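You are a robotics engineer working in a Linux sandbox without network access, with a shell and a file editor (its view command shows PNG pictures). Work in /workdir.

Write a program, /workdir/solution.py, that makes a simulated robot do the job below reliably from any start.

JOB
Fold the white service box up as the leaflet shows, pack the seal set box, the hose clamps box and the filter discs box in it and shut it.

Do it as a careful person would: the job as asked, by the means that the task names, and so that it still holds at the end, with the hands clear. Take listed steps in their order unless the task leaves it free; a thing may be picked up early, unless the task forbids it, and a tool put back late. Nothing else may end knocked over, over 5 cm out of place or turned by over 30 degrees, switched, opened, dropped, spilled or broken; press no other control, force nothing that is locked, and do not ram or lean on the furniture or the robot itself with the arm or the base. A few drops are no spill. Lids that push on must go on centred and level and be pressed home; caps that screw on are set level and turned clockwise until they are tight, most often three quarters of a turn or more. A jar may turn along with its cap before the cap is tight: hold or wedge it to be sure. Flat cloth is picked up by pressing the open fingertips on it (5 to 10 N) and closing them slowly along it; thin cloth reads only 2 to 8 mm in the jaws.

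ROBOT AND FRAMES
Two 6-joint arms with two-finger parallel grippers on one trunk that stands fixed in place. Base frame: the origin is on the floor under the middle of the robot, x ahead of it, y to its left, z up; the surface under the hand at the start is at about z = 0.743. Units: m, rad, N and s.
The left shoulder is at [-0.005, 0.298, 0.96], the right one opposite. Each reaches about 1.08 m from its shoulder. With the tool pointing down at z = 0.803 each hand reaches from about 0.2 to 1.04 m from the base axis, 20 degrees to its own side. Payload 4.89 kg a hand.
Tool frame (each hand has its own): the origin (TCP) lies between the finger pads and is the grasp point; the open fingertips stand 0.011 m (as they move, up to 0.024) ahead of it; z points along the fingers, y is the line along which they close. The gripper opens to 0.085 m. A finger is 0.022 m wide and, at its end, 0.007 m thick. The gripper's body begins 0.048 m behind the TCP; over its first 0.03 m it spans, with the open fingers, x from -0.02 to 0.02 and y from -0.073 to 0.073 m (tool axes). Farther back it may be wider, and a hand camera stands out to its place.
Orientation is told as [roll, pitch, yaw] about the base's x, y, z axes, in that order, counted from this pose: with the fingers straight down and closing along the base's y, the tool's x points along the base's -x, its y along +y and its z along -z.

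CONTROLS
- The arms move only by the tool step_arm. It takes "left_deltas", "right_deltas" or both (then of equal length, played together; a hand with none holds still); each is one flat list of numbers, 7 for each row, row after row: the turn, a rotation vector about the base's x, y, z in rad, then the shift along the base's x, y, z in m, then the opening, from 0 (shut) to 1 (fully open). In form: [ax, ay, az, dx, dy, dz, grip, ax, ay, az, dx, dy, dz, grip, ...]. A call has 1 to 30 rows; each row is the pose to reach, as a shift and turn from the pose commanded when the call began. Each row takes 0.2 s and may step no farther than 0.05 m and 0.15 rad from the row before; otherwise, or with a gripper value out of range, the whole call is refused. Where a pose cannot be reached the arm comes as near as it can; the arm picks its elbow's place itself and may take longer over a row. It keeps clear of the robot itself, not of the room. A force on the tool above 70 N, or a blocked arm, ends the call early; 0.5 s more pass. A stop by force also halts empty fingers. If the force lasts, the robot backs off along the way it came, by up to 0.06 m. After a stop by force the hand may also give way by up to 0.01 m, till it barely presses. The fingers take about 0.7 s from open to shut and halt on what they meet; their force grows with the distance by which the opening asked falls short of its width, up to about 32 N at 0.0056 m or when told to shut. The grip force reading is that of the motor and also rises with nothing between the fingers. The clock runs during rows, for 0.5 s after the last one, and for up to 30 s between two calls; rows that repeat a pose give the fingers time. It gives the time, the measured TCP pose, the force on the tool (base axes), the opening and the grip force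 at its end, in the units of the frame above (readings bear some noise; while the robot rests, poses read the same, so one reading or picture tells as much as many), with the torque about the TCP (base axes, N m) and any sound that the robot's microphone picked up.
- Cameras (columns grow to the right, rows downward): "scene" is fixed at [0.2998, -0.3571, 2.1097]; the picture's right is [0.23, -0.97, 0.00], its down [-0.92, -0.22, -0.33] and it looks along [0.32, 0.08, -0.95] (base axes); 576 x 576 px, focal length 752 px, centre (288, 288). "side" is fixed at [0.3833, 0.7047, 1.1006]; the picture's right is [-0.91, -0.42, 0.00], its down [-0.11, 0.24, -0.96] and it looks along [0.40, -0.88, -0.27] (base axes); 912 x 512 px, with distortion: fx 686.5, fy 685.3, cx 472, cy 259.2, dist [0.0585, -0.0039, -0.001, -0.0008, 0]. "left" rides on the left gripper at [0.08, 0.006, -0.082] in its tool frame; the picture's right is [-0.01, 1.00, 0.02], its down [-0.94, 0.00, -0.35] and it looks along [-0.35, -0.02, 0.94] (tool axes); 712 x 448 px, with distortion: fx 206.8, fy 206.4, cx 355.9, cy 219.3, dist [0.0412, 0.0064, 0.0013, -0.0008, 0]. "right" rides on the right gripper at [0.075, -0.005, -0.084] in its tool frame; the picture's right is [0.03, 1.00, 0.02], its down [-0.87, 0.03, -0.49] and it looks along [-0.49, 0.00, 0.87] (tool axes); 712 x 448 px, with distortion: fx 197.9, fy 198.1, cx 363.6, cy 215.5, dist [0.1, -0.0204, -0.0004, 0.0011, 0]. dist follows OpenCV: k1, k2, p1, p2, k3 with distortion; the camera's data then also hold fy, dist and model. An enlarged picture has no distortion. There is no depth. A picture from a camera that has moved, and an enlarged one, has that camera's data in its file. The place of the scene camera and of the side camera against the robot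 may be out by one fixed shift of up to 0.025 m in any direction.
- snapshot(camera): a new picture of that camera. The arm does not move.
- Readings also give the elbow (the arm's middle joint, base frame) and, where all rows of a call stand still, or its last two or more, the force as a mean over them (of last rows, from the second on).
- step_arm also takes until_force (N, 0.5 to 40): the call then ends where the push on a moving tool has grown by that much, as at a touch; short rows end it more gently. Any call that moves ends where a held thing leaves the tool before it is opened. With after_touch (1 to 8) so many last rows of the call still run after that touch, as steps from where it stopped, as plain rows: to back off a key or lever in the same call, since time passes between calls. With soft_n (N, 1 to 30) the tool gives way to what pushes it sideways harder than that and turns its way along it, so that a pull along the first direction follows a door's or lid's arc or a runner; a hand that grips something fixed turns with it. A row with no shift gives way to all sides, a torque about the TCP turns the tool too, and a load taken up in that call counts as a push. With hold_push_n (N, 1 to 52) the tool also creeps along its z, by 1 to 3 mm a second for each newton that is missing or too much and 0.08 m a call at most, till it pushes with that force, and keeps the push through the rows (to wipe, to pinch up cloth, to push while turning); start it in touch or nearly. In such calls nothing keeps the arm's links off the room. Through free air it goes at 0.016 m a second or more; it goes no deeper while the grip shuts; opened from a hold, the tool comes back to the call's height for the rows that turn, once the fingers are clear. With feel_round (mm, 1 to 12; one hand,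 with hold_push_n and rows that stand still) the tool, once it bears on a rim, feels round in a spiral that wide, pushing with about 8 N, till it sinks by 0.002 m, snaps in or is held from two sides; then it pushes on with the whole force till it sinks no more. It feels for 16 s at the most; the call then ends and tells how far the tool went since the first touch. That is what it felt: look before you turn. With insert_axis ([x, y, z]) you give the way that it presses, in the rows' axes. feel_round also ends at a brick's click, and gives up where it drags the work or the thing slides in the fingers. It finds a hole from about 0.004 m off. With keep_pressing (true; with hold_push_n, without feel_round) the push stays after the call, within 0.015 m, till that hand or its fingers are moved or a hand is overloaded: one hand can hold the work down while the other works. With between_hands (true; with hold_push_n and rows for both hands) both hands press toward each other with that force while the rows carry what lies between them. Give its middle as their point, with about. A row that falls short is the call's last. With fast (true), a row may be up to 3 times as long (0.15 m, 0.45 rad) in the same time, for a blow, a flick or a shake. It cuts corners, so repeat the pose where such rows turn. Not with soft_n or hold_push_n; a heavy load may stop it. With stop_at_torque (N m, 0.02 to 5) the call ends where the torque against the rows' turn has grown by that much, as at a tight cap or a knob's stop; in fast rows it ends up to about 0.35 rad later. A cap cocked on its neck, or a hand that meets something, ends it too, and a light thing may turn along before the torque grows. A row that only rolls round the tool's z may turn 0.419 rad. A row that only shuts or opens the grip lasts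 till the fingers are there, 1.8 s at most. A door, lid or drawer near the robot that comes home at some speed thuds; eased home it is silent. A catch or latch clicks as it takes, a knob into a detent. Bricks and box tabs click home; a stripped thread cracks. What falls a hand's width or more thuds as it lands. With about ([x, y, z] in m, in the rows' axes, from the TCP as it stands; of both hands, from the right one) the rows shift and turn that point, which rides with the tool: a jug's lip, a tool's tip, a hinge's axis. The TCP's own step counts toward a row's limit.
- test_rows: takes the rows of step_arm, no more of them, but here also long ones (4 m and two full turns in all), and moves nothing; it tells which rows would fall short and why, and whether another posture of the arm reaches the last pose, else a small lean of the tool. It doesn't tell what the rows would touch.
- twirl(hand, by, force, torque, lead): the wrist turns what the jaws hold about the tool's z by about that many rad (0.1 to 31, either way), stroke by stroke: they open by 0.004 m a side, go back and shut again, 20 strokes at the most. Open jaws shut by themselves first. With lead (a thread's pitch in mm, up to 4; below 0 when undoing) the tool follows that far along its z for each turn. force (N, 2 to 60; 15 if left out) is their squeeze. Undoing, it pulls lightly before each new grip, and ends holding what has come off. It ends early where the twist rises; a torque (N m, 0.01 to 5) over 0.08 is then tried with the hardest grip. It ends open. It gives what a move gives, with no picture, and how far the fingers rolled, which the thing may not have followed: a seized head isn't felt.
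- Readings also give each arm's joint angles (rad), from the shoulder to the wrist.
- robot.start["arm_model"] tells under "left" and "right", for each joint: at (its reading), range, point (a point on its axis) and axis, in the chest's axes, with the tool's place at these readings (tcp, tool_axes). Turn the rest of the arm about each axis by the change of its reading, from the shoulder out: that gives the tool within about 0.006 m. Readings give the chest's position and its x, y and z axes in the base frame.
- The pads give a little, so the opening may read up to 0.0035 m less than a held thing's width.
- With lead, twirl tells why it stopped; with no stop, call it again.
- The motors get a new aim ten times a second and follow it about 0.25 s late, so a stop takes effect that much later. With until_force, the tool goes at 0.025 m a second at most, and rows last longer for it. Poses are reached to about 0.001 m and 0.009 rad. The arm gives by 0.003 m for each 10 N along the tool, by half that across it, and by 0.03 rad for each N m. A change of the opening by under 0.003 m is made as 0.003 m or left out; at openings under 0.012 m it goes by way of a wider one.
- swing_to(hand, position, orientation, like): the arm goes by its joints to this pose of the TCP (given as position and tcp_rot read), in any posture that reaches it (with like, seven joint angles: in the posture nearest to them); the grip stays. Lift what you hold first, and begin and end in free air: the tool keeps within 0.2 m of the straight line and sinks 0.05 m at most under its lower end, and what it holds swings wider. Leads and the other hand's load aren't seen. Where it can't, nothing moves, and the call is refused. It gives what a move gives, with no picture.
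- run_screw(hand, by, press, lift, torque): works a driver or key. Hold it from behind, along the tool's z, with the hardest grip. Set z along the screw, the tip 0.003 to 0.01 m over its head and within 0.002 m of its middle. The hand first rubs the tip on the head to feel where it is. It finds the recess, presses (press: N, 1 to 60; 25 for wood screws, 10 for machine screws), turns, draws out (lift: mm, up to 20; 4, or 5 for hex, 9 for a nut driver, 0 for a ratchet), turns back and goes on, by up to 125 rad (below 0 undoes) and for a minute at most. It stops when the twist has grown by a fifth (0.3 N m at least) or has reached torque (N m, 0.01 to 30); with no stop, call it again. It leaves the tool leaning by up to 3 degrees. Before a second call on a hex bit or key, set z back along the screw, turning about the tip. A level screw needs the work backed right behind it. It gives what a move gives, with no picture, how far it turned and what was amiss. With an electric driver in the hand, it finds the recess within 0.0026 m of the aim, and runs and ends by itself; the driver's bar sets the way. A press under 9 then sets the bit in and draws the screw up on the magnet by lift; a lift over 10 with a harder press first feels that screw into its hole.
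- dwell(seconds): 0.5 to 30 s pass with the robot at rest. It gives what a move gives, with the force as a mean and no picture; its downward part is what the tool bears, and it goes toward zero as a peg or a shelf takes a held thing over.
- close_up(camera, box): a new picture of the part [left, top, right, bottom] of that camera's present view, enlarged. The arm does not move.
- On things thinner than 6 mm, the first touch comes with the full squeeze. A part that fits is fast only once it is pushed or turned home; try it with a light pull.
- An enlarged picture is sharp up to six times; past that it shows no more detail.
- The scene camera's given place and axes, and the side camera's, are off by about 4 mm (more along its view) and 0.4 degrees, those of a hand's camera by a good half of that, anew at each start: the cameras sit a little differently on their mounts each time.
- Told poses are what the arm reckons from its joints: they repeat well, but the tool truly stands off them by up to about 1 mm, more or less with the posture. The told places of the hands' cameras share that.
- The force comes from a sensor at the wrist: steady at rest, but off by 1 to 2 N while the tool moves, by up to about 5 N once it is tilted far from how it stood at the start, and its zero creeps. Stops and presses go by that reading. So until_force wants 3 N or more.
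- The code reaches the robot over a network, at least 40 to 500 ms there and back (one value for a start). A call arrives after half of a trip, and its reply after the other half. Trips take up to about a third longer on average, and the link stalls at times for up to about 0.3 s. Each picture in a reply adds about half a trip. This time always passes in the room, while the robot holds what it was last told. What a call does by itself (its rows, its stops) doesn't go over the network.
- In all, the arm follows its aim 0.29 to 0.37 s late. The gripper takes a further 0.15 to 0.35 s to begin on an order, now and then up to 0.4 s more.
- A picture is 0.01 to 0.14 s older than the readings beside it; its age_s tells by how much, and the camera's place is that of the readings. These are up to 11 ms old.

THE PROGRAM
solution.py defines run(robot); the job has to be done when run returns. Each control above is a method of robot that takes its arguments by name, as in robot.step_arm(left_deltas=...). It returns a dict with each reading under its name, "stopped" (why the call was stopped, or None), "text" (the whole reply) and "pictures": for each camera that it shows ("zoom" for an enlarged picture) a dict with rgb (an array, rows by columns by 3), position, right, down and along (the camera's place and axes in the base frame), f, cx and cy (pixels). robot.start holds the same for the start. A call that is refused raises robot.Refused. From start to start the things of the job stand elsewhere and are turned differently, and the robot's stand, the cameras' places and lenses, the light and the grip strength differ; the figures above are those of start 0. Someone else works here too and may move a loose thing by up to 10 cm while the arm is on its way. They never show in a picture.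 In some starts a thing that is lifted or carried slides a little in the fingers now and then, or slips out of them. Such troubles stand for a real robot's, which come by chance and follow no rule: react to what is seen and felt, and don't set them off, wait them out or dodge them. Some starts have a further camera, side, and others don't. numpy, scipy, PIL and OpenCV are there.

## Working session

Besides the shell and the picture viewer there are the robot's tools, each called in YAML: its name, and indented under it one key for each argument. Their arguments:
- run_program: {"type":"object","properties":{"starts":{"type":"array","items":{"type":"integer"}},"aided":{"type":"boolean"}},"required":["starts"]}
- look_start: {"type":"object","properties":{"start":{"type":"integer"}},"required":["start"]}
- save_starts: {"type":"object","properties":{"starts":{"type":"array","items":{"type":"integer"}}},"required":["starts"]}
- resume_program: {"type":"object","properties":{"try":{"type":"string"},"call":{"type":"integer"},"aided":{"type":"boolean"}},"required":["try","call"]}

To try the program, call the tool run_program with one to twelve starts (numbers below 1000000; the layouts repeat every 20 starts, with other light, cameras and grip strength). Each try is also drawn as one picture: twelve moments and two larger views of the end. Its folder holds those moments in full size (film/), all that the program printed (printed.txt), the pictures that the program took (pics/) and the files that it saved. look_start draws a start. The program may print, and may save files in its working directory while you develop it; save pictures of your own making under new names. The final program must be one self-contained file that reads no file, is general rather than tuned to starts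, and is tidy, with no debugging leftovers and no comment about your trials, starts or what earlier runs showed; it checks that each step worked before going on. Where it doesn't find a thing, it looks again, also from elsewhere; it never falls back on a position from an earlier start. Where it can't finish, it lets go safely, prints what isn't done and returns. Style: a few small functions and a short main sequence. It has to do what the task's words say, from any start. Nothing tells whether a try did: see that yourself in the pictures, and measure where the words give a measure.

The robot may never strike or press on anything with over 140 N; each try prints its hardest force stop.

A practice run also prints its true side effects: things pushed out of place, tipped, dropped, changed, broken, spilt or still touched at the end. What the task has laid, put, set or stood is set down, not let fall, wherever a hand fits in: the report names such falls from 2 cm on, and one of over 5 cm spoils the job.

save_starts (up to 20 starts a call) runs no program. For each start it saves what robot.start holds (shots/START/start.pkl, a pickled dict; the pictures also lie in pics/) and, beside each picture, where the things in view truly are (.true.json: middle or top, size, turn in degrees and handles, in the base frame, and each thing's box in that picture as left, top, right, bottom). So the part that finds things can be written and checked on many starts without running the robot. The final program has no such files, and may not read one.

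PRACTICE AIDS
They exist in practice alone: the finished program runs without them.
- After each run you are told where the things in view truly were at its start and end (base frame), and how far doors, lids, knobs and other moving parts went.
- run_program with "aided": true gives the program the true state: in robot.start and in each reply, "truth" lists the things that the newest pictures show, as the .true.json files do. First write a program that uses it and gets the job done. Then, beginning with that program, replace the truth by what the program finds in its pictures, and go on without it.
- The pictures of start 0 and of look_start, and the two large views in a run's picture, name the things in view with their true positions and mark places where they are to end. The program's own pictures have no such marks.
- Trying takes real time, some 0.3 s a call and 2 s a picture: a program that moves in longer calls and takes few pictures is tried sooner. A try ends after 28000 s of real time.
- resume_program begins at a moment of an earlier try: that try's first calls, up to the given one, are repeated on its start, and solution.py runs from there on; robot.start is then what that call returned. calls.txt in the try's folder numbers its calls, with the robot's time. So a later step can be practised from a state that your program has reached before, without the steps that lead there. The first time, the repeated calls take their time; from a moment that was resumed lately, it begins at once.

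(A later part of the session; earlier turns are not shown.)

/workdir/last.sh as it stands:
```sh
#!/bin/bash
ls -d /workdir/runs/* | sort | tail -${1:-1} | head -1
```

```bash
cd /workdir; wc -l src/*; cat d.sh; cat dev/t.py; cat s.sh
```

```text
  196 src/10_motion.py
  242 src/20_sight.py
   57 src/25_table.py
  125 src/30_hands.py
   86 src/35_survey.py
  240 src/40_fold.py
   78 src/45_cartons.py
  172 src/50_pack.py
  105 src/60_shut.py
   52 src/70_main.py
 1353 total
#!/bin/bash
cd /workdir; cat src/[0-8]*.py dev/aid.py dev/res.py dev/t.py > solution.py
DY=-5
def trial(rig):
    global swing_lid
    box=resumed(rig,'061_start25'); box.folds.update({'back':26,'lid':5,'flap':61,'floor':0})
    for k in PANELS:
        if k not in box.folds: box.folds[k]=92
    sw=swing_lid
    def swing_lid(rig,box): box.place(box.world(Y*DY),box.heading); sw(rig,box)
    print(shut(rig,box))
#!/bin/bash
# summary of the last run's tries
cd /workdir; n=${1:-$(basename $(./last.sh) | cut -c1-3)}
for d in runs/${n}_*; do echo "== $d $(tail -1 $d/calls.txt)"; grep -v '^ *$' $d/printed.txt | grep -E '!|try to|Stopped|CRASH|Error|File|put False|slope|rival|bear|still 0\.[0-4]|fit 0\.[0-4]' | grep -v 'heard: click' | sed 's/B=.*//' | cut -c1-170; done
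```

```bash
cd /workdir; cat src/10_motion.py src/20_sight.py
```

```text
import re
from itertools import product

import numpy as np
import cv2
from scipy import ndimage, optimize
from scipy.spatial.transform import Rotation

HANDS = ('left', 'right')
POINTING_DOWN = np.diag([-1.0, 1.0, -1.0])
X, Y, Z = np.eye(3)
FULL_GAP = 85.0
HALF_FINGER = 11.0
ARM_BASE = {'left': np.array([60, 420, 960]), 'right': np.array([60, -420, 960])}
TABLE_WIDTH = 1200
ROUGH_LEVEL = 743
MOST_ROLL = 165


class Failed(Exception):
    """A step that could not be done."""


def sin(degrees):
    return np.sin(np.radians(degrees))


def cos(degrees):
    return np.cos(np.radians(degrees))


def unit(vector):
    return np.asarray(vector, float) / np.linalg.norm(vector)


def turn(axis, degrees):
    return Rotation.from_rotvec(unit(axis) * np.radians(degrees)).as_matrix()


def other(hand):
    return HANDS[hand == 'left']


def finger_length(gap):
    """How far the fingertips stand ahead of the TCP at this opening."""
    return np.sqrt(57.5 ** 2 - (gap / 2 - 6) ** 2) - 33.2


class Pose:
    """A hand's pose in the base frame: the point between the fingertips, the tool's axes, the opening."""

    def __init__(self, tip, axes, gap):
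        self.tip, self.axes, self.gap = np.asarray(tip, float), axes, gap
        self.tcp = self.tip - axes[:, 2] * finger_length(gap)
        self.wrist = self.tcp - axes[:, 2] * 242

    def shifted(self, by):
        return Pose(self.tip + by, self.axes, self.gap)

    def opened(self, gap):
        return Pose(self.tip, self.axes, gap)

    def jaws(self, gap):
        """The pose that only the jaws' moving leads to."""
        return Pose(self.tcp + self.axes[:, 2] * finger_length(gap), self.axes, gap)

    def way_to(self, goal, step):
        """Poses along the straight way to the goal, one for each row."""
        spin = Rotation.from_matrix(goal.axes @ self.axes.T).as_rotvec()
        angle = np.linalg.norm(spin)
        length = np.linalg.norm(goal.tip - self.tip) + abs(finger_length(goal.gap) - finger_length(self.gap))
        rows = int(np.ceil(max(1, length / step, angle / 0.13) - 0.05))
        return [Pose(self.tip + (goal.tip - self.tip) * t, Rotation.from_rotvec(spin * t).as_matrix() @ self.axes,
                     self.gap + (goal.gap - self.gap) * t) for t in np.arange(1, rows + 1) / rows]

    def way_through(self, goals, step):
        poses = [self]
        for goal in goals:
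            poses += poses[-1].way_to(goal, step)
        return poses[1:]


def forearm(hand, pose):
    """The forearm's end when its hand has this pose, and the direction across the plane in which the arm bends."""
    inward = 1 if hand == 'right' else -1
    x, y, _ = pose.wrist - ARM_BASE[hand]
    aside = turn(Z, np.degrees(np.arctan2(y, x) - inward * np.arcsin(min(1, 134 / np.hypot(x, y))))) @ Y
    return pose.wrist - 127 * inward * aside - 100 * unit(np.cross(pose.axes[:, 2], aside)), aside


def spare_reach(hand, pose):
    """How much nearer to its base and how much farther from it the arm could hold this pose."""
    return (np.hypot(*(pose.wrist - ARM_BASE[hand])[:2]) - 275,
            810 - np.linalg.norm(forearm(hand, pose)[0] - ARM_BASE[hand]))


def roll(hand, pose):
    """The angle of the arm's last joint at this pose."""
    x, y, _ = forearm(hand, pose)[1] @ pose.axes
    return np.degrees(np.arctan2(x, y))


class Rig:
    """The robot, with its last reading and the poses that its hands were told."""

    def __init__(self, robot):
        self.robot, self.reading, self.table = robot, robot.start, None
        self.trim = {hand: np.zeros(6) for hand in HANDS}
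        self.told = {hand: self.measured(hand) for hand in HANDS}

    def measured(self, hand):
        axes = Rotation.from_euler('xyz', self.reading[hand + '_tcp_rot']).as_matrix() @ POINTING_DOWN
        gap = float(np.clip(1000 * self.reading[hand + '_width'], 0, FULL_GAP))
        return Pose(1000 * np.array(self.reading[hand + '_position']) + axes[:, 2] * finger_length(gap), axes, gap)

    def force(self, hand):
        return np.array(self.reading.get(hand + '_mean force', self.reading[hand + '_ft_force']))

    def room(self, pose):
        """How far the right forearm stays clear of the ledge over the table's right end when its hand has this pose."""
        end, aside = forearm('right', pose)
        reach = end - ARM_BASE['right']
        rise = np.degrees(np.arccos(min(1, (reach @ reach + 425 ** 2 - 392 ** 2) / 850 / np.linalg.norm(reach))))
        elbow = ARM_BASE['right'] + turn(aside, -rise) @ unit(reach) * 425
        _, along, height = self.table.local(np.vstack([np.linspace(end, elbow, 14), end - 20 * aside])).T
        inside = along + TABLE_WIDTH
        from_ledge = np.hypot((inside - 125).clip(0), (np.abs(height - 377) - 30).clip(0))
        return min(from_ledge.min(), inside[height < 377].min(initial=np.inf)) - 75

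    def rows(self, hand, poses):
        start = self.told[hand]
        if hand == 'right' and self.table and min(map(self.room, poses)) < min(-5, self.room(start) - 5):
            raise Failed('the right arm would come too near the wall')
        return [float(number) for pose in poses for number in (
            *Rotation.from_matrix(pose.axes @ start.axes.T).as_rotvec(),
            *(pose.tcp - start.tcp) / 1000, np.clip(pose.gap / FULL_GAP, 0, 1))]

    def follow(self, ways, **options):
        """Takes hands through their poses together, one for each row; tells whether an awaited touch ended that."""
        while any(ways.values()):
            self.reading = self.robot.step_arm(
                **{hand + '_deltas': self.rows(hand, way[:30]) for hand, way in ways.items()}, **options)
            text = self.reading['text']
            row = re.search(r'stopped in row (\d+)', text)
            done = int(row[1]) if row else 30
            self.told.update({hand: way[:done][-1] for hand, way in ways.items()})
            ways = {hand: way[done:] for hand, way in ways.items()}
            if self.reading['stopped'] or 'short by' in text:
                self.told = {hand: self.measured(hand).jaws(self.told[hand].gap) for hand in HANDS}
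                if self.reading['stopped'] and 'until_force' in options:
                    return True
                if 'left the tool' not in text:
                    raise Failed(self.reading['stopped'] or 'a pose is out of reach')
        return False

    def move(self, hand, *goals, step=40, **options):
        return self.follow({hand: self.told[hand].way_through(goals, step)}, **options)

    def wait(self, seconds):
        self.reading = self.robot.dwell(seconds=seconds)


class Box:
    """The box's frame: origin on the table under the floor's middle, x away from the robot, y toward the lid."""

    def __init__(self, origin, heading, folds=()):
        self.folds = dict(folds)
        self.place(origin, heading)

    def place(self, origin, heading):
        self.origin, self.heading = np.array(origin, float), heading
        to_lid = turn(Z, heading) @ Y
        away = np.cross(to_lid, Z) * np.sign(to_lid[1])
        self.axes = np.column_stack([away, to_lid, Z])
        self.lid_hand, self.front_hand = HANDS if to_lid[1] > 0 else HANDS[::-1]

    def world(self, points):
        return self.origin + np.asarray(points, float) @ self.axes.T

    def local(self, points):
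        return (np.asarray(points, float) - self.origin) @ self.axes

    def side_of(self, hand):
        """The direction in which this hand's arm lies."""
        return Y if hand == self.lid_hand else -Y

    def pose(self, tip, up=Z, camera=-X, gap=0):
        """The pose with the fingertips at tip, the wrist toward up and the hand's camera toward camera."""
        along, across = -self.axes @ unit(up), self.axes @ camera
        across = unit(across - along * (across @ along))
        return Pose(self.world(tip), np.column_stack([across, np.cross(along, across), along]), gap)


def leaning(toward, degrees):
    return Z * cos(degrees) + toward * sin(degrees)



# Blends of log red, green and blue that tell card from wood; shadows hardly change the second.
PALENESS, GREYNESS = [-0.4, 0, 1], [-0.8, 0, 1]


def both_halves(*corners):
    return [*corners, *[(-x, y) for x, y in corners[::-1]]]


def cutting_plan():
    """Each panel's parent and its corners on the flat blank; its crease runs from the last corner to the first."""
    panels = {
        'floor': (None, both_halves((91.5, 76.5), (91.5, -76.5))),
        'front': ('floor', both_halves((92.5, -76.5), (92.5, -141.7))),
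        'top': ('front', both_halves((88.5, -141.7), (88.5, -148.5))),
        'inner': ('top', both_halves((88.5, -148.5), (85.5, -210.5), (68, -210.5), (66, -213.5), (34, -213.5), (32, -210.5))),
        'back': (None, both_halves((91.5, 76.5), (91.5, 141.5))),
        'lid': ('back', both_halves((87.5, 141.5), (87.5, 284))),
        'flap': ('lid', both_halves((82, 284), (70.5, 341)))}
    wing = [(87.5, 148.5), (98, 151), (110, 158.5), (122, 173), (133, 190), (143, 210), (143, 256.5), (87.5, 278)]
    ear = [(94, 73.5), (94, 133), (144, 133), (154, 113), (154, 73.5)]
    for side in (1, -1):
        panels['side', side] = 'floor', np.multiply([(91.5, -73.5), (156, -73.5), (156, 73.5), (91.5, 73.5)], (side, 1))
        panels['wing', side] = 'lid', np.multiply(wing, (side, 1))
        for end in (1, -1):
            panels['ear', side, end] = ('side', side), np.multiply(ear, (side, end))
    panels = {name: Panel(*panel) for name, panel in panels.items()}
    for child in panels.values():
        if child.parent:
            parent = panels[child.parent]
            cut = ~child.covers(parent.edge)
            parent.edge, parent.outward = parent.edge[cut], parent.outward[cut]
    return panels


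class Panel:
    """A panel of the blank, with points along its crease and its cut edges."""

    def __init__(self, parent, corners):
        corners = np.column_stack([corners, np.full(len(corners), 1.5)])
        along = lambda a, b: np.linspace(a, b, int(np.linalg.norm(b - a) / 5) + 2)[1:-1]
        self.parent, self.hinge = parent, corners[0]
        sense = np.sign(np.cross(corners[-1] - corners[0], corners.mean(0) - corners[0])[2])
        self.axis = unit(corners[-1] - corners[0]) * sense
        self.crease = along(corners[0], corners[-1])
        self.edge, self.outward = np.zeros((2, 0, 3))
        for a, b in zip(corners, corners[1:]):
            self.edge = np.vstack([self.edge, along(a, b)])
            self.outward = np.vstack([self.outward, 0 * along(a, b) + np.cross(Z, unit(b - a)) * sense])
        self.area = cv2.dilate(cv2.fillPoly(np.zeros((800, 800), np.uint8), [np.int32(corners[:, :2] + 400.5)], 1), np.ones((5, 5)))

    def covers(self, points):
        columns, rows = np.clip(points[:, :2] + 400.5, 0, 799).astype(int).T
        return self.area[rows, columns] > 0

    def outline(self, eye, with_crease):
        """Points on the outline of the face that the eye sees, and the directions across it in the picture."""
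        def across(points, outward):
            normals = np.cross(np.cross(Z, outward), eye - points) * np.sign(eye[2] - 1.5)
            return normals / np.linalg.norm(normals, axis=1, keepdims=True)

        edge = self.edge + Z * 1.5 * np.tanh(2 * unit(eye - self.hinge)[2])
        if not with_crease:
            return edge, across(edge, self.outward)
        bulge = across(self.crease, np.cross(self.axis, Z))
        return np.vstack([edge, self.crease + 1.3 * bulge]), np.vstack([across(edge, self.outward), bulge])


PANELS = cutting_plan()
OUTLINE, OUTWARD = (np.vstack([getattr(panel, part) for panel in PANELS.values()]) for part in ('edge', 'outward'))


def folded(folds):
    """For each panel, the turn and the shift that take it from the flat blank to its place."""
    places = {None: (np.eye(3), np.zeros(3))}
    for name, panel in PANELS.items():
        axes, shift = places[panel.parent]
        own = turn(panel.axis, folds.get(name, 0))
        places[name] = axes @ own, shift + axes @ (panel.hinge - own @ panel.hinge)
    return places


def hand_spheres(pose, with_camera):
    """Spheres that wrap a hand: their middles and radii."""
    half = pose.gap / 2
    parts = [(0, 0, 115, 46), (0, 0, 170, 55), (0, 0, 250, 75)] + [(80, 0, 120, 35)] * with_camera
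    for side in (1, -1):
        parts += [(0, side * (half + 4), 8, 17), (0, side * (half + 5), 30, 18),
                  (0, side * (0.8 * half + 20), 58, 26), (0, side * (0.3 * half + 40), 90, 32)]
    parts = np.array(parts)
    return pose.tip + (parts[:, :3] * [1, 1, -1]) @ pose.axes.T, parts[:, 3]


class View:
    """A picture with its camera, and the hands that stand in its way."""

    def __init__(self, rig, camera, picture):
        self.camera, self.picture = camera, picture
        self.logs = np.log(cv2.GaussianBlur(picture['rgb'].astype(np.float32), (0, 0), 0.7) + 12)
        self.position = 1000 * np.array(picture['position'], float)
        self.axes = np.column_stack([picture[name] for name in ('right', 'down', 'along')])
        self.correct(rig.trim.get(camera, np.zeros(6)))
        spheres = [hand_spheres(rig.measured(hand), hand != camera) for hand in HANDS]
        self.middles, self.radii = (np.concatenate(part) for part in zip(*spheres))

    def correct(self, trim):
        """Shifts and turns the camera, in its own axes."""
        self.position = self.position + self.axes @ trim[:3]
        self.axes = self.axes @ Rotation.from_rotvec(trim[3:]).as_matrix()

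    def pixels(self, points):
        picture, seen = self.picture, (points - self.position) @ self.axes
        x, y = np.moveaxis(seen[..., :2] / np.maximum(seen[..., 2:], 1), -1, 0)
        k1, k2, p1, p2, k3 = picture.get('dist', np.zeros(5))
        r = np.minimum(x * x + y * y, 4)
        bend = 1 + r * (k1 + r * (k2 + r * k3))
        x, y = x * bend + 2 * p1 * x * y + p2 * (r + 2 * x * x), y * bend + 2 * p2 * x * y + p1 * (r + 2 * y * y)
        return (np.where(r < 4, picture['cx'] + picture['f'] * x - 0.5, -9),
                picture['cy'] + picture.get('fy', picture['f']) * y - 0.5)

    def colours(self, points):
        """The logarithms of red, green and blue at these places; not a number where they are out of sight."""
        columns, rows = self.pixels(points)
        colours = np.stack([ndimage.map_coordinates(self.logs[..., k], [rows, columns], order=1, cval=np.nan)
                            for k in range(3)], -1)
        rays, middles = points - self.position, self.middles - self.position
        lengths = np.linalg.norm(rays, axis=-1, keepdims=True)
        along = rays / lengths @ middles.T
        hidden = (along > 0) & (along < lengths + self.radii) & ((middles ** 2).sum(1) - along ** 2 < self.radii ** 2)
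        colours[hidden.any(-1)] = np.nan
        return colours


def edges_in_sight(view, box, folds, names=PANELS):
    """Points on these panels' outlines that no panel hides, and the directions across them in the picture."""
    places, eye = folded(folds), box.local(view.position)
    eyes = {name: (eye - shift) @ axes for name, (axes, shift) in places.items()}
    points, across = [], []
    for name in names:
        panel, (axes, shift) = PANELS[name], places[name]
        bends_away = panel.parent and (eyes[name][2] > 1.5) != (eyes[panel.parent][2] > 1.5)
        edge, normals = panel.outline(eyes[name], bends_away)
        points.append(edge @ axes.T + shift)
        across.append(normals @ axes.T)
    points, across = np.vstack(points), np.vstack(across)
    clear = np.ones(len(points), bool)
    for name, panel in PANELS.items():
        axes, shift = places[name]
        starts, end = (points - shift) @ axes, eyes[name]
        share = (1.5 - starts[:, 2]) / (end[2] - starts[:, 2] + 1e-9)
        clear &= ~((share > 0.002) & (share < 1) & panel.covers(starts + (end - starts) * share[:, None]))
    return box.world(points[clear]), across[clear] @ box.axes.T


def edge_strength(view, points, across, offsets):
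    """How much darker or browner it gets across the edge points, at these offsets from them."""
    pixel = np.linalg.norm(points - view.position, axis=1)[:, None, None] / view.picture['f']
    places, half = points[:, None] + across[:, None] * offsets[:, None], across[:, None] * np.maximum(pixel * 1.2, 0.8)
    inside, outside = view.colours(places - half), view.colours(places + half)
    pale, dull = np.exp(2.3 * inside @ PALENESS), np.exp(2.3 * outside @ PALENESS)
    return np.maximum((pale - dull) / np.fmax.reduce(pale, 1, keepdims=True) / 2.3, (inside - outside) @ GREYNESS * 0.7)


def edge_equations(view, box, reach):
    """For each edge point found in the picture: how the box's and the camera's moving shift it, and its offset."""
    points, across = edges_in_sight(view, box, box.folds)
    offsets = np.linspace(-reach, reach, 41)
    strength = edge_strength(view, points, across, offsets)
    seen = np.isfinite(strength).all(1)
    points, across, strength = points[seen], across[seen], strength[seen]
    best = np.argmax(strength * (1 - 0.3 * (offsets / reach) ** 2), axis=1)
    found = (strength.max(1) > 0.04) & (best > 0) & (best < 40)
    by_box = np.column_stack([across, np.cross(points - box.origin, across)[:, 2]])
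    by_camera = -np.hstack([across @ view.axes, np.cross(points - view.position, across) @ view.axes])
    rows = np.hstack([by_box, *[by_camera * (view.camera == hand) for hand in HANDS]])
    return rows[found], offsets[best][found], len(points)


def align(rig, box, views, reaches=(10, 6, 3, 3), height=0.0, cameras=0.0):
    """Fits the box's place to the edges in the views; tells the share of the edge points in sight that agree."""
    freedom = np.array([30, 30, height, 0.2, *np.tile(np.repeat([0.3, 0.0005], 3), 2) * cameras])
    moved = np.zeros(16)
    for reach in reaches:
        rows, offsets, counts = zip(*[edge_equations(view, box, reach) for view in views])
        rows, offsets, change = np.vstack(rows) * freedom, np.concatenate(offsets), np.zeros(16)
        for _ in range(8):
            weighted = rows.T / (1 + ((offsets - rows @ change) * 4 / reach) ** 2) ** 2
            change = np.linalg.solve(weighted @ rows + np.eye(16), weighted @ offsets - moved)
        moved, step = moved + change, change * freedom
        box.place(box.origin + step[:3], box.heading + np.degrees(step[3]))
        for hand, trim in zip(HANDS, step[4:].reshape(2, 6)):
            rig.trim[hand] = rig.trim[hand] + trim
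            for view in views:
                view.correct(trim * (view.camera == hand))
    return np.sum(np.abs(offsets - rows @ change) < 1.5) / max(sum(counts), 40)


def family(name):
    """A panel and those that hang on it."""
    return [name, *[member for child, panel in PANELS.items() if panel.parent == name for member in family(child)]]


def agreement(view, box, folds, names):
    """How well the picture shows the edges of these panels where these folds put them, from 0 to 1."""
    strength = edge_strength(view, *edges_in_sight(view, box, folds, names), np.array([-1.2, 0, 1.2]))
    strength = np.tanh(strength.clip(0).mean(1) / 0.1)
    return np.nansum(strength) / (np.isfinite(strength).sum() + 12)


def measure_fold(view, box, name, before):
    """The angle of a panel's crease that fits the picture best, about between its former and its expected one."""
    names, expected = [name] if name[0] == 'side' else family(name), box.folds[name]
    angles = np.arange(max(min(before, expected) - 20, -42 if name[0] == 'ear' else 0), max(before, expected) + 22, 2)
    fits = np.array([agreement(view, box, {**box.folds, name: angle}, names) for angle in angles])
    fits += 0.06 * np.exp(-((angles - expected) / 15) ** 2)
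    near = np.abs(angles - angles[fits.argmax()]) < 7
    return np.average(angles[near], weights=(fits[near] - 0.8 * fits.max()).clip(0))


def level_grid(frame, xs, ys, z=0):
    return frame.world(np.stack(np.broadcast_arrays(xs[:, None], ys[None, :], z), -1))


def slopes_of(values):
    """The direction in which the values rise, nearly a unit long at any clear edge."""
    slopes = np.stack(np.gradient(ndimage.gaussian_filter(values, 0.8, radius=1)), -1)
    return slopes / (np.linalg.norm(slopes, axis=-1, keepdims=True) + 0.045)


def likeliest_blank(view, level, cell=6):
    """The place at which the flat blank's outline matches the picture best."""
    xs, ys = np.arange(-100, 1320, cell), np.arange(-760, 760, cell)
    slopes = np.float32(np.nan_to_num(slopes_of(view.colours(level_grid(Box([0, 0, level], 0), xs, ys, 3)) @ PALENESS)))
    half, best = 354 // cell, (-np.inf,)
    for heading in range(-180, 180, 2):
        points, outward = (part @ turn(Z, heading).T for part in (OUTLINE, OUTWARD))
        pattern = np.zeros((2 * half + 1, 2 * half + 1, 2), np.float32)
        np.add.at(pattern, tuple(np.rint(points[:, :2] / cell + half).astype(int).T), -outward[:, :2])
        _, score, _, (column, row) = cv2.minMaxLoc(cv2.matchTemplate(slopes, pattern, cv2.TM_CCORR))
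        best = max(best, (score, xs[row + half], ys[column + half], heading))
    return Box([*best[1:3], level], best[3])
```

```bash
cd /workdir; cat src/25_table.py src/30_hands.py src/35_survey.py
```

```text
def woodenness(view, box, points):
    """1 where these places have the hue of the table around the flat blank, 0 where they have the card's."""
    hue = lambda places: view.colours(places) @ [[1, 0], [-1, 1], [0, -1]]
    rim = OUTLINE + OUTWARD * 25
    card = np.nanmedian(hue(box.world(rim * [0.4, 0.8, 2])), axis=0)
    around = hue(box.world(rim)) - card
    wood = np.nanmedian(around[around.sum(1) > np.nanpercentile(around.sum(1), 60)], axis=0)
    return (hue(points) - card) @ wood / (wood @ wood)


class Table(Box):
    """The table's frame, with its origin at the near left corner, and a map of the large things at its back."""

    def chart(self, box, views):
        grid = level_grid(self, np.arange(0, 700, 5), -np.arange(0, TABLE_WIDTH, 5))
        taken = (np.nanmean([woodenness(view, box, grid) for view in views], 0) < 0.55) & ~under_blank(box, grid)
        taken[:60] = False
        large = ndimage.binary_opening(ndimage.uniform_filter(taken * 1.0, 5) > 0.5, iterations=8)
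        taken = np.logical_or.accumulate(ndimage.binary_dilation(large, iterations=8, mask=ndimage.binary_opening(taken)))
        self.distances = 5 * ndimage.distance_transform_edt(~taken)

    def free(self, points):
        """How far these points lie from the things at the back."""
        rows, columns, _ = (self.local(points) / [5, -5, 1]).T
        return ndimage.map_coordinates(self.distances, [rows, columns], order=0, mode='nearest')


def under_blank(box, grid):
    covered = np.any([panel.covers(box.local(grid.reshape(-1, 3))) for panel in PANELS.values()], 0)
    return ndimage.binary_dilation(covered.reshape(grid.shape[:2]), iterations=3)


def find_table(box, views):
    """The table, from its near edge and its left end; None where they don't show."""
    grid = level_grid(Box(box.origin, 0), np.arange(-800, 800, 4), np.arange(-1000, 1000, 4))
    blank = under_blank(box, grid)
    woods = [np.where(blank, np.nan, np.clip(woodenness(view, box, grid), 0.15, 1.6)) for view in views]
    slopes = np.nan_to_num(np.nanmean([slopes_of(wood / 2) for wood in woods], 0))

    def lines(heading, offsets, span):
        """How much more wooden it gets across each of some parallel lines."""
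        inward, along = turn(Z, heading).T[:2, :2]
        rows, columns = np.rint((offsets[:, None, None] * inward + span[:, None] * along) / 4 + [200, 250]).astype(int).T
        return (slopes[rows.clip(0, 399), columns.clip(0, 499)] @ inward).mean(0)

    def corner(heading):
        nears, lefts, span = np.arange(-370, 0, 3), np.arange(-850, -300, 3), np.arange(0, 520, 8)
        edge = lines(heading, nears, span) + 0.6 * np.abs(lines(heading, nears, -span))
        near = nears[edge.argmax()]
        end = lines(heading - 90, lefts, near + 10 + span * 0.6)
        return edge.max() * end.max(), heading, near, -lefts[end.argmax()]

    score, heading, near, left = max(map(corner, np.arange(-50, 50, 0.5)))
    print('table', round(score, 2), heading, near, left, 'other %.2f' % max(corner(h)[0] for h in np.arange(-50, 50, 0.5) if abs(h - heading) > 5))  #dbg
    return Table(box.origin + turn(Z, heading) @ [near, left, 0], heading) if score > 0.11 else None


def attainable(rig, hand, pose):
    """The pose, shifted as far as it takes to bring it within the arm's reach and off the wall."""
    for _ in range(100):
        (near, far), outward = spare_reach(hand, pose), unit((pose.wrist - ARM_BASE[hand]) * [1, 1, 0])
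        if hand == 'right' and rig.table and rig.room(pose) < -2:
            pose = pose.shifted(rig.table.axes @ Y * 4)
        elif min(near, far) < 0:
            pose = pose.shifted(outward * (4 if near < 0 else -4))
        else:
            break
    return pose


def travel(rig, box, hand, goal, height=140, step=40):
    """Up, across at this height over the table, and down to the goal."""
    level = box.origin[2] + height
    start, end = [pose.shifted(Z * max(0, level - pose.tip[2])) for pose in (rig.told[hand], goal)]
    way = [start, end, end, end, goal]
    if abs(roll(hand, start) - roll(hand, end)) > 120:
        middle = Pose((start.tip + end.tip) / 2, POINTING_DOWN, goal.gap)
        way.insert(1, middle)
    rig.move(hand, *[attainable(rig, hand, pose) for pose in rig.told[hand].way_through(way, step)], step=step)


def stand_by(rig, box, hand):
    own = box.side_of(hand)
    travel(rig, box, hand, box.pose(Y * 85 + own * 305 + Z * 230, leaning(own, 15)), 230)


def loosen(rig, hand):
    rig.move(hand, rig.told[hand].jaws(min(rig.measured(hand).gap + 7, FULL_GAP)))


def look(rig, camera):
    return View(rig, camera, rig.robot.snapshot(camera=camera)['pictures'][camera])


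def look_at(rig, box, hand, target, up, camera=-X, distance=200):
    travel(rig, box, hand, box.pose(target + up * distance, up, camera, FULL_GAP))
    return look(rig, hand)


def fit_shape(rig, box, place, view, expected):
    """The box as the picture shows it near this place, with the expected folds measured, and how well it fits."""
    guess = Box(place.origin, place.heading, {**box.folds, **expected})
    align(rig, guess, [view], (10, 6, 4))
    for name in expected:
        guess.folds[name] = measure_fold(view, guess, name, box.folds.get(name, 0))
    return guess, align(rig, guess, [view], (6, 3, 3))


def search_around(rig, box, view, expected):
    """The place, within a hand's width of its last one, at which the box's former or expected shape fits best."""
    shifts, shapes = np.arange(-96, 97, 24), [box.folds] + [{**box.folds, **expected}] * bool(expected)
    guesses = [Box(box.world([x, y, 0]), box.heading, folds) for x in shifts for y in shifts for folds in shapes]
    return max(guesses, key=lambda guess: align(rig, guess, [view], (18, 14, 10, 6, 4)))


def inspect(rig, box, hand, y=0, expected=()):
    """Looks at the box from above, finds its place anew and measures the folds that are expected to have changed."""
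    place, expected = box, dict(expected)
    for lean, distance, least in ((20, 200, 0.47), (14, 300, 1), (20, 200, 0.45), (14, 240, 0.42), (20, 200, 0.38)):
        view = look_at(rig, place, hand, np.array([0, y, 25]), leaning(box.side_of(hand), lean), -X, distance)
        guess, fit = fit_shape(rig, box, place, view, expected)
        rep_box(rig, box, guess, expected, fit)  #dbg
        if fit < 0.62:
            rival, rival_fit = fit_shape(rig, box, search_around(rig, box, view, expected), view, expected)
            if rival_fit > max(fit + 0.08, 0.45):
                place = rival
                print('   rival %.2f' % rival_fit, box.local(rival.origin))  #dbg
                continue
        if fit > least:
            box.place(guess.origin, guess.heading)
            box.folds = guess.folds
            return view
    raise Failed('the box was lost from sight')


def still_there(rig, box):
    """Whether the hands' cameras, from where they are, show the box at its last place."""
    guess = Box(box.origin, box.heading, box.folds)
    fit = align(rig, guess, [look(rig, hand) for hand in HANDS])
    print('   still %.2f' % fit, box.local(guess.origin))  #dbg
    return fit > 0.3 and np.linalg.norm(guess.origin - box.origin) < 8


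def bear_on(rig, box, hand, touch, newtons, height=140):
    """Sets the fingers down at a pose and presses straight down."""
    travel(rig, box, hand, touch.shifted(Z * 10), height)
    free = rig.force(hand)
    rig.move(hand, touch.shifted(-Z * newtons / 5), step=3)
    for _ in range(4):
        spare = rig.force(hand) - free - Z * newtons
        if np.abs(spare).max() < 4:
            break
        rig.move(hand, rig.told[hand].shifted(spare / [5, 5, 3]), step=2)
    if abs(rig.measured(hand).tip[2] - touch.tip[2]) > 4: print('   bear', rig.measured(hand).tip[2] - touch.tip[2])  #dbg
    if abs(rig.measured(hand).tip[2] - touch.tip[2]) > 10:
        raise Failed('the card was not felt where it was seen')


def on_card(box, hand, point, lean, camera=1):
    """The pose with an edge of the shut fingertips on a point and the hand leaning to its own side."""
    own = box.side_of(hand)
    return box.pose(point - leaning(own, lean + 90) * HALF_FINGER, leaning(own, lean), own * camera)


def hold(rig, box, hand, pose, y=0):
    """Pins the card to the table, unless the hand does so already, and has the other hand see that it stayed."""
    there = np.linalg.norm(rig.measured(hand).wrist - pose.wrist) < 12
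    if there and rig.force(hand)[2] > 20:
        return
    if not there:
        stand_by(rig, box, other(hand))
    bear_on(rig, box, hand, pose, 32, 0 if there else 140)
    origin = box.origin
    inspect(rig, box, other(hand), y)
    if np.linalg.norm(box.origin - origin) > 10:
        raise Failed('the box has moved')


def hold_floor(rig, box, hand, x, y, lean):
    hold(rig, box, hand, on_card(box, hand, [x, y, 3], lean))


def find_blank(rig, views):
    """The flat blank's place that fits the hands' views best, and how well it does."""
    close = [view for view in views if view.camera in HANDS]
    guesses = [likeliest_blank(view, ROUGH_LEVEL) for view in views]
    scores = [align(rig, box, close, (24, 16, 10, 6, 4), height=5) for box in guesses]
    print('blank', np.round(scores, 2).tolist())  #dbg
    return guesses[np.argmax(scores)]


def survey(rig):
    """Finds the blank and the table, and learns how the hands' cameras sit."""
    pictures = rig.robot.start['pictures']
    views = [View(rig, camera, pictures[camera]) for camera in ('scene', *HANDS)]
    for shift in (0, 90, -90):
        box = find_blank(rig, views)
        room = Box(box.world([0, 55, 0]), 0)
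        over_blank = lambda hand: [look_at(rig, room, hand, Y * shift / 3, Z, camera, 250) for camera in (Y, -X, -Y)]
        views = over_blank('left')
        views += [look_at(rig, room, 'left', np.array([-100, y + shift, 0]), Z, camera, 350)
                  for y, camera in ((350, Y), (420, -X))]
        views += over_blank('right')
        agreed = align(rig, box, views, (24, 16, 10, 6, 3, 3), height=15, cameras=1)
        print('agreed', agreed, box.origin, box.heading, {hand: (rig.trim[hand] * np.repeat([1, 57.3], 3)).round(2).tolist() for hand in HANDS})  #dbg
        rig.table = find_table(box, views) if agreed > 0.55 else None
        if rig.table:
            views.append(look_down(rig, 180, -850))
            rig.table.chart(box, views)
            return box, views
        views = [views[-1], look(rig, 'scene')]
        look_at(rig, room, 'right', -Y * 350, Z, -X, 300)
    raise Failed('the flat box or the edges of the table were not found')


def spare_room(rig, box, cartons):
    """The least room that the arms have to spare while they fold the blank at this place."""
    wrists = {box.lid_hand: both_halves((190, 125), (164, 342), (0, 500)),
              box.front_hand: both_halves((190, -125), (0, -290), (0, 100))}
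    flat = lambda points: box.world(np.column_stack([points, np.zeros(len(points))]))
    reaches = np.concatenate([np.hypot(*(flat(wrists[hand]) - ARM_BASE[hand]).T[:2]) for hand in HANDS])
    rooms = (reaches - 280, 900 - reaches, [rig.room(box.pose([x, y, 70])) for x, y in wrists['right']],
             rig.table.free(flat([(220, y) for y in range(-170, 330, 50)])),
             -rig.table.local(flat([(0, -240), (0, 370)]))[:, 1],
             *[carton.distance(flat([(0, -242), *OUTLINE[:, :2]])) for carton in cartons])
    box.rooms = np.array([min(room) for room in rooms])  #dbg
    return np.concatenate(rooms).min()


def slide_blank(rig, box, goal):
    """Pushes the flat blank to a place with fingers in two opposite notches, which also feel the table's height."""
    angle = (goal.heading - box.heading + 180) % 360 - 180
    side = min((1, -1), key=lambda side: abs(box.axes @ [side * 107, 140, 0] @ goal.axes[:, 0]))
    notch = lambda place, hand: place.pose(box.side_of(hand)[1] * np.array([side * 106.5, 141.5, 0]))
    for hand in (box.front_hand, box.lid_hand):
        bear_on(rig, box, hand, notch(box, hand), 8)
    if not still_there(rig, box):
        return
    box.origin[2] = goal.origin[2] = np.median([box.origin[2], *[rig.measured(hand).tip[2] + 0.3 for hand in HANDS]])
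    print('level', [rig.measured(hand).tip[2] for hand in HANDS])  #dbg
    way = goal.origin - box.origin
    way += 5 * way / (np.linalg.norm(way) + 2)
    places = [Box(box.origin + way * share - Z, box.heading + angle * min(1, 1.5 * share))
              for share in np.linspace(0, 1, 30)]
    rig.follow({hand: [notch(place, hand) for place in places] for hand in HANDS})
    rep(rig, 'slid', box)  #dbg
    rig.follow({hand: [notch(places[-1], hand).shifted(Z * z) for z in (3, 9, 20, 50)] for hand in HANDS})
    box.place(goal.origin, goal.heading)


def make_room(rig, box, views):
    """Slides the blank to where the arms have the most room for folding it."""
    cartons = cartons_on_table(rig, box, views[-1]).values()
    heading = rig.table.heading + 180 * (cos(box.heading - rig.table.heading) < 0)
    places = [Box(rig.table.world([x, y, 0]), heading) for x in (120, 180, 200, 220) for y in range(-650, -250, 10)]
    goal, first = max(places, key=lambda place: spare_room(rig, place, cartons)), Box(box.origin, box.heading)
    print('goal', rig.table.local(goal.origin), goal.rooms)  #dbg
    for _ in range(4):
        slide_blank(rig, box, goal)
        first.origin[2] = rig.table.origin[2] = box.origin[2]
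        align(rig, first, views, (4, 3, 3, 3), cameras=3)
        stand_by(rig, goal, box.lid_hand)
        inspect(rig, box, box.front_hand, 40)
        if np.linalg.norm(box.origin - goal.origin) < 10 and cos(box.heading - goal.heading) > cos(3):
            return
    raise Failed('the flat box could not be slid into place')
```

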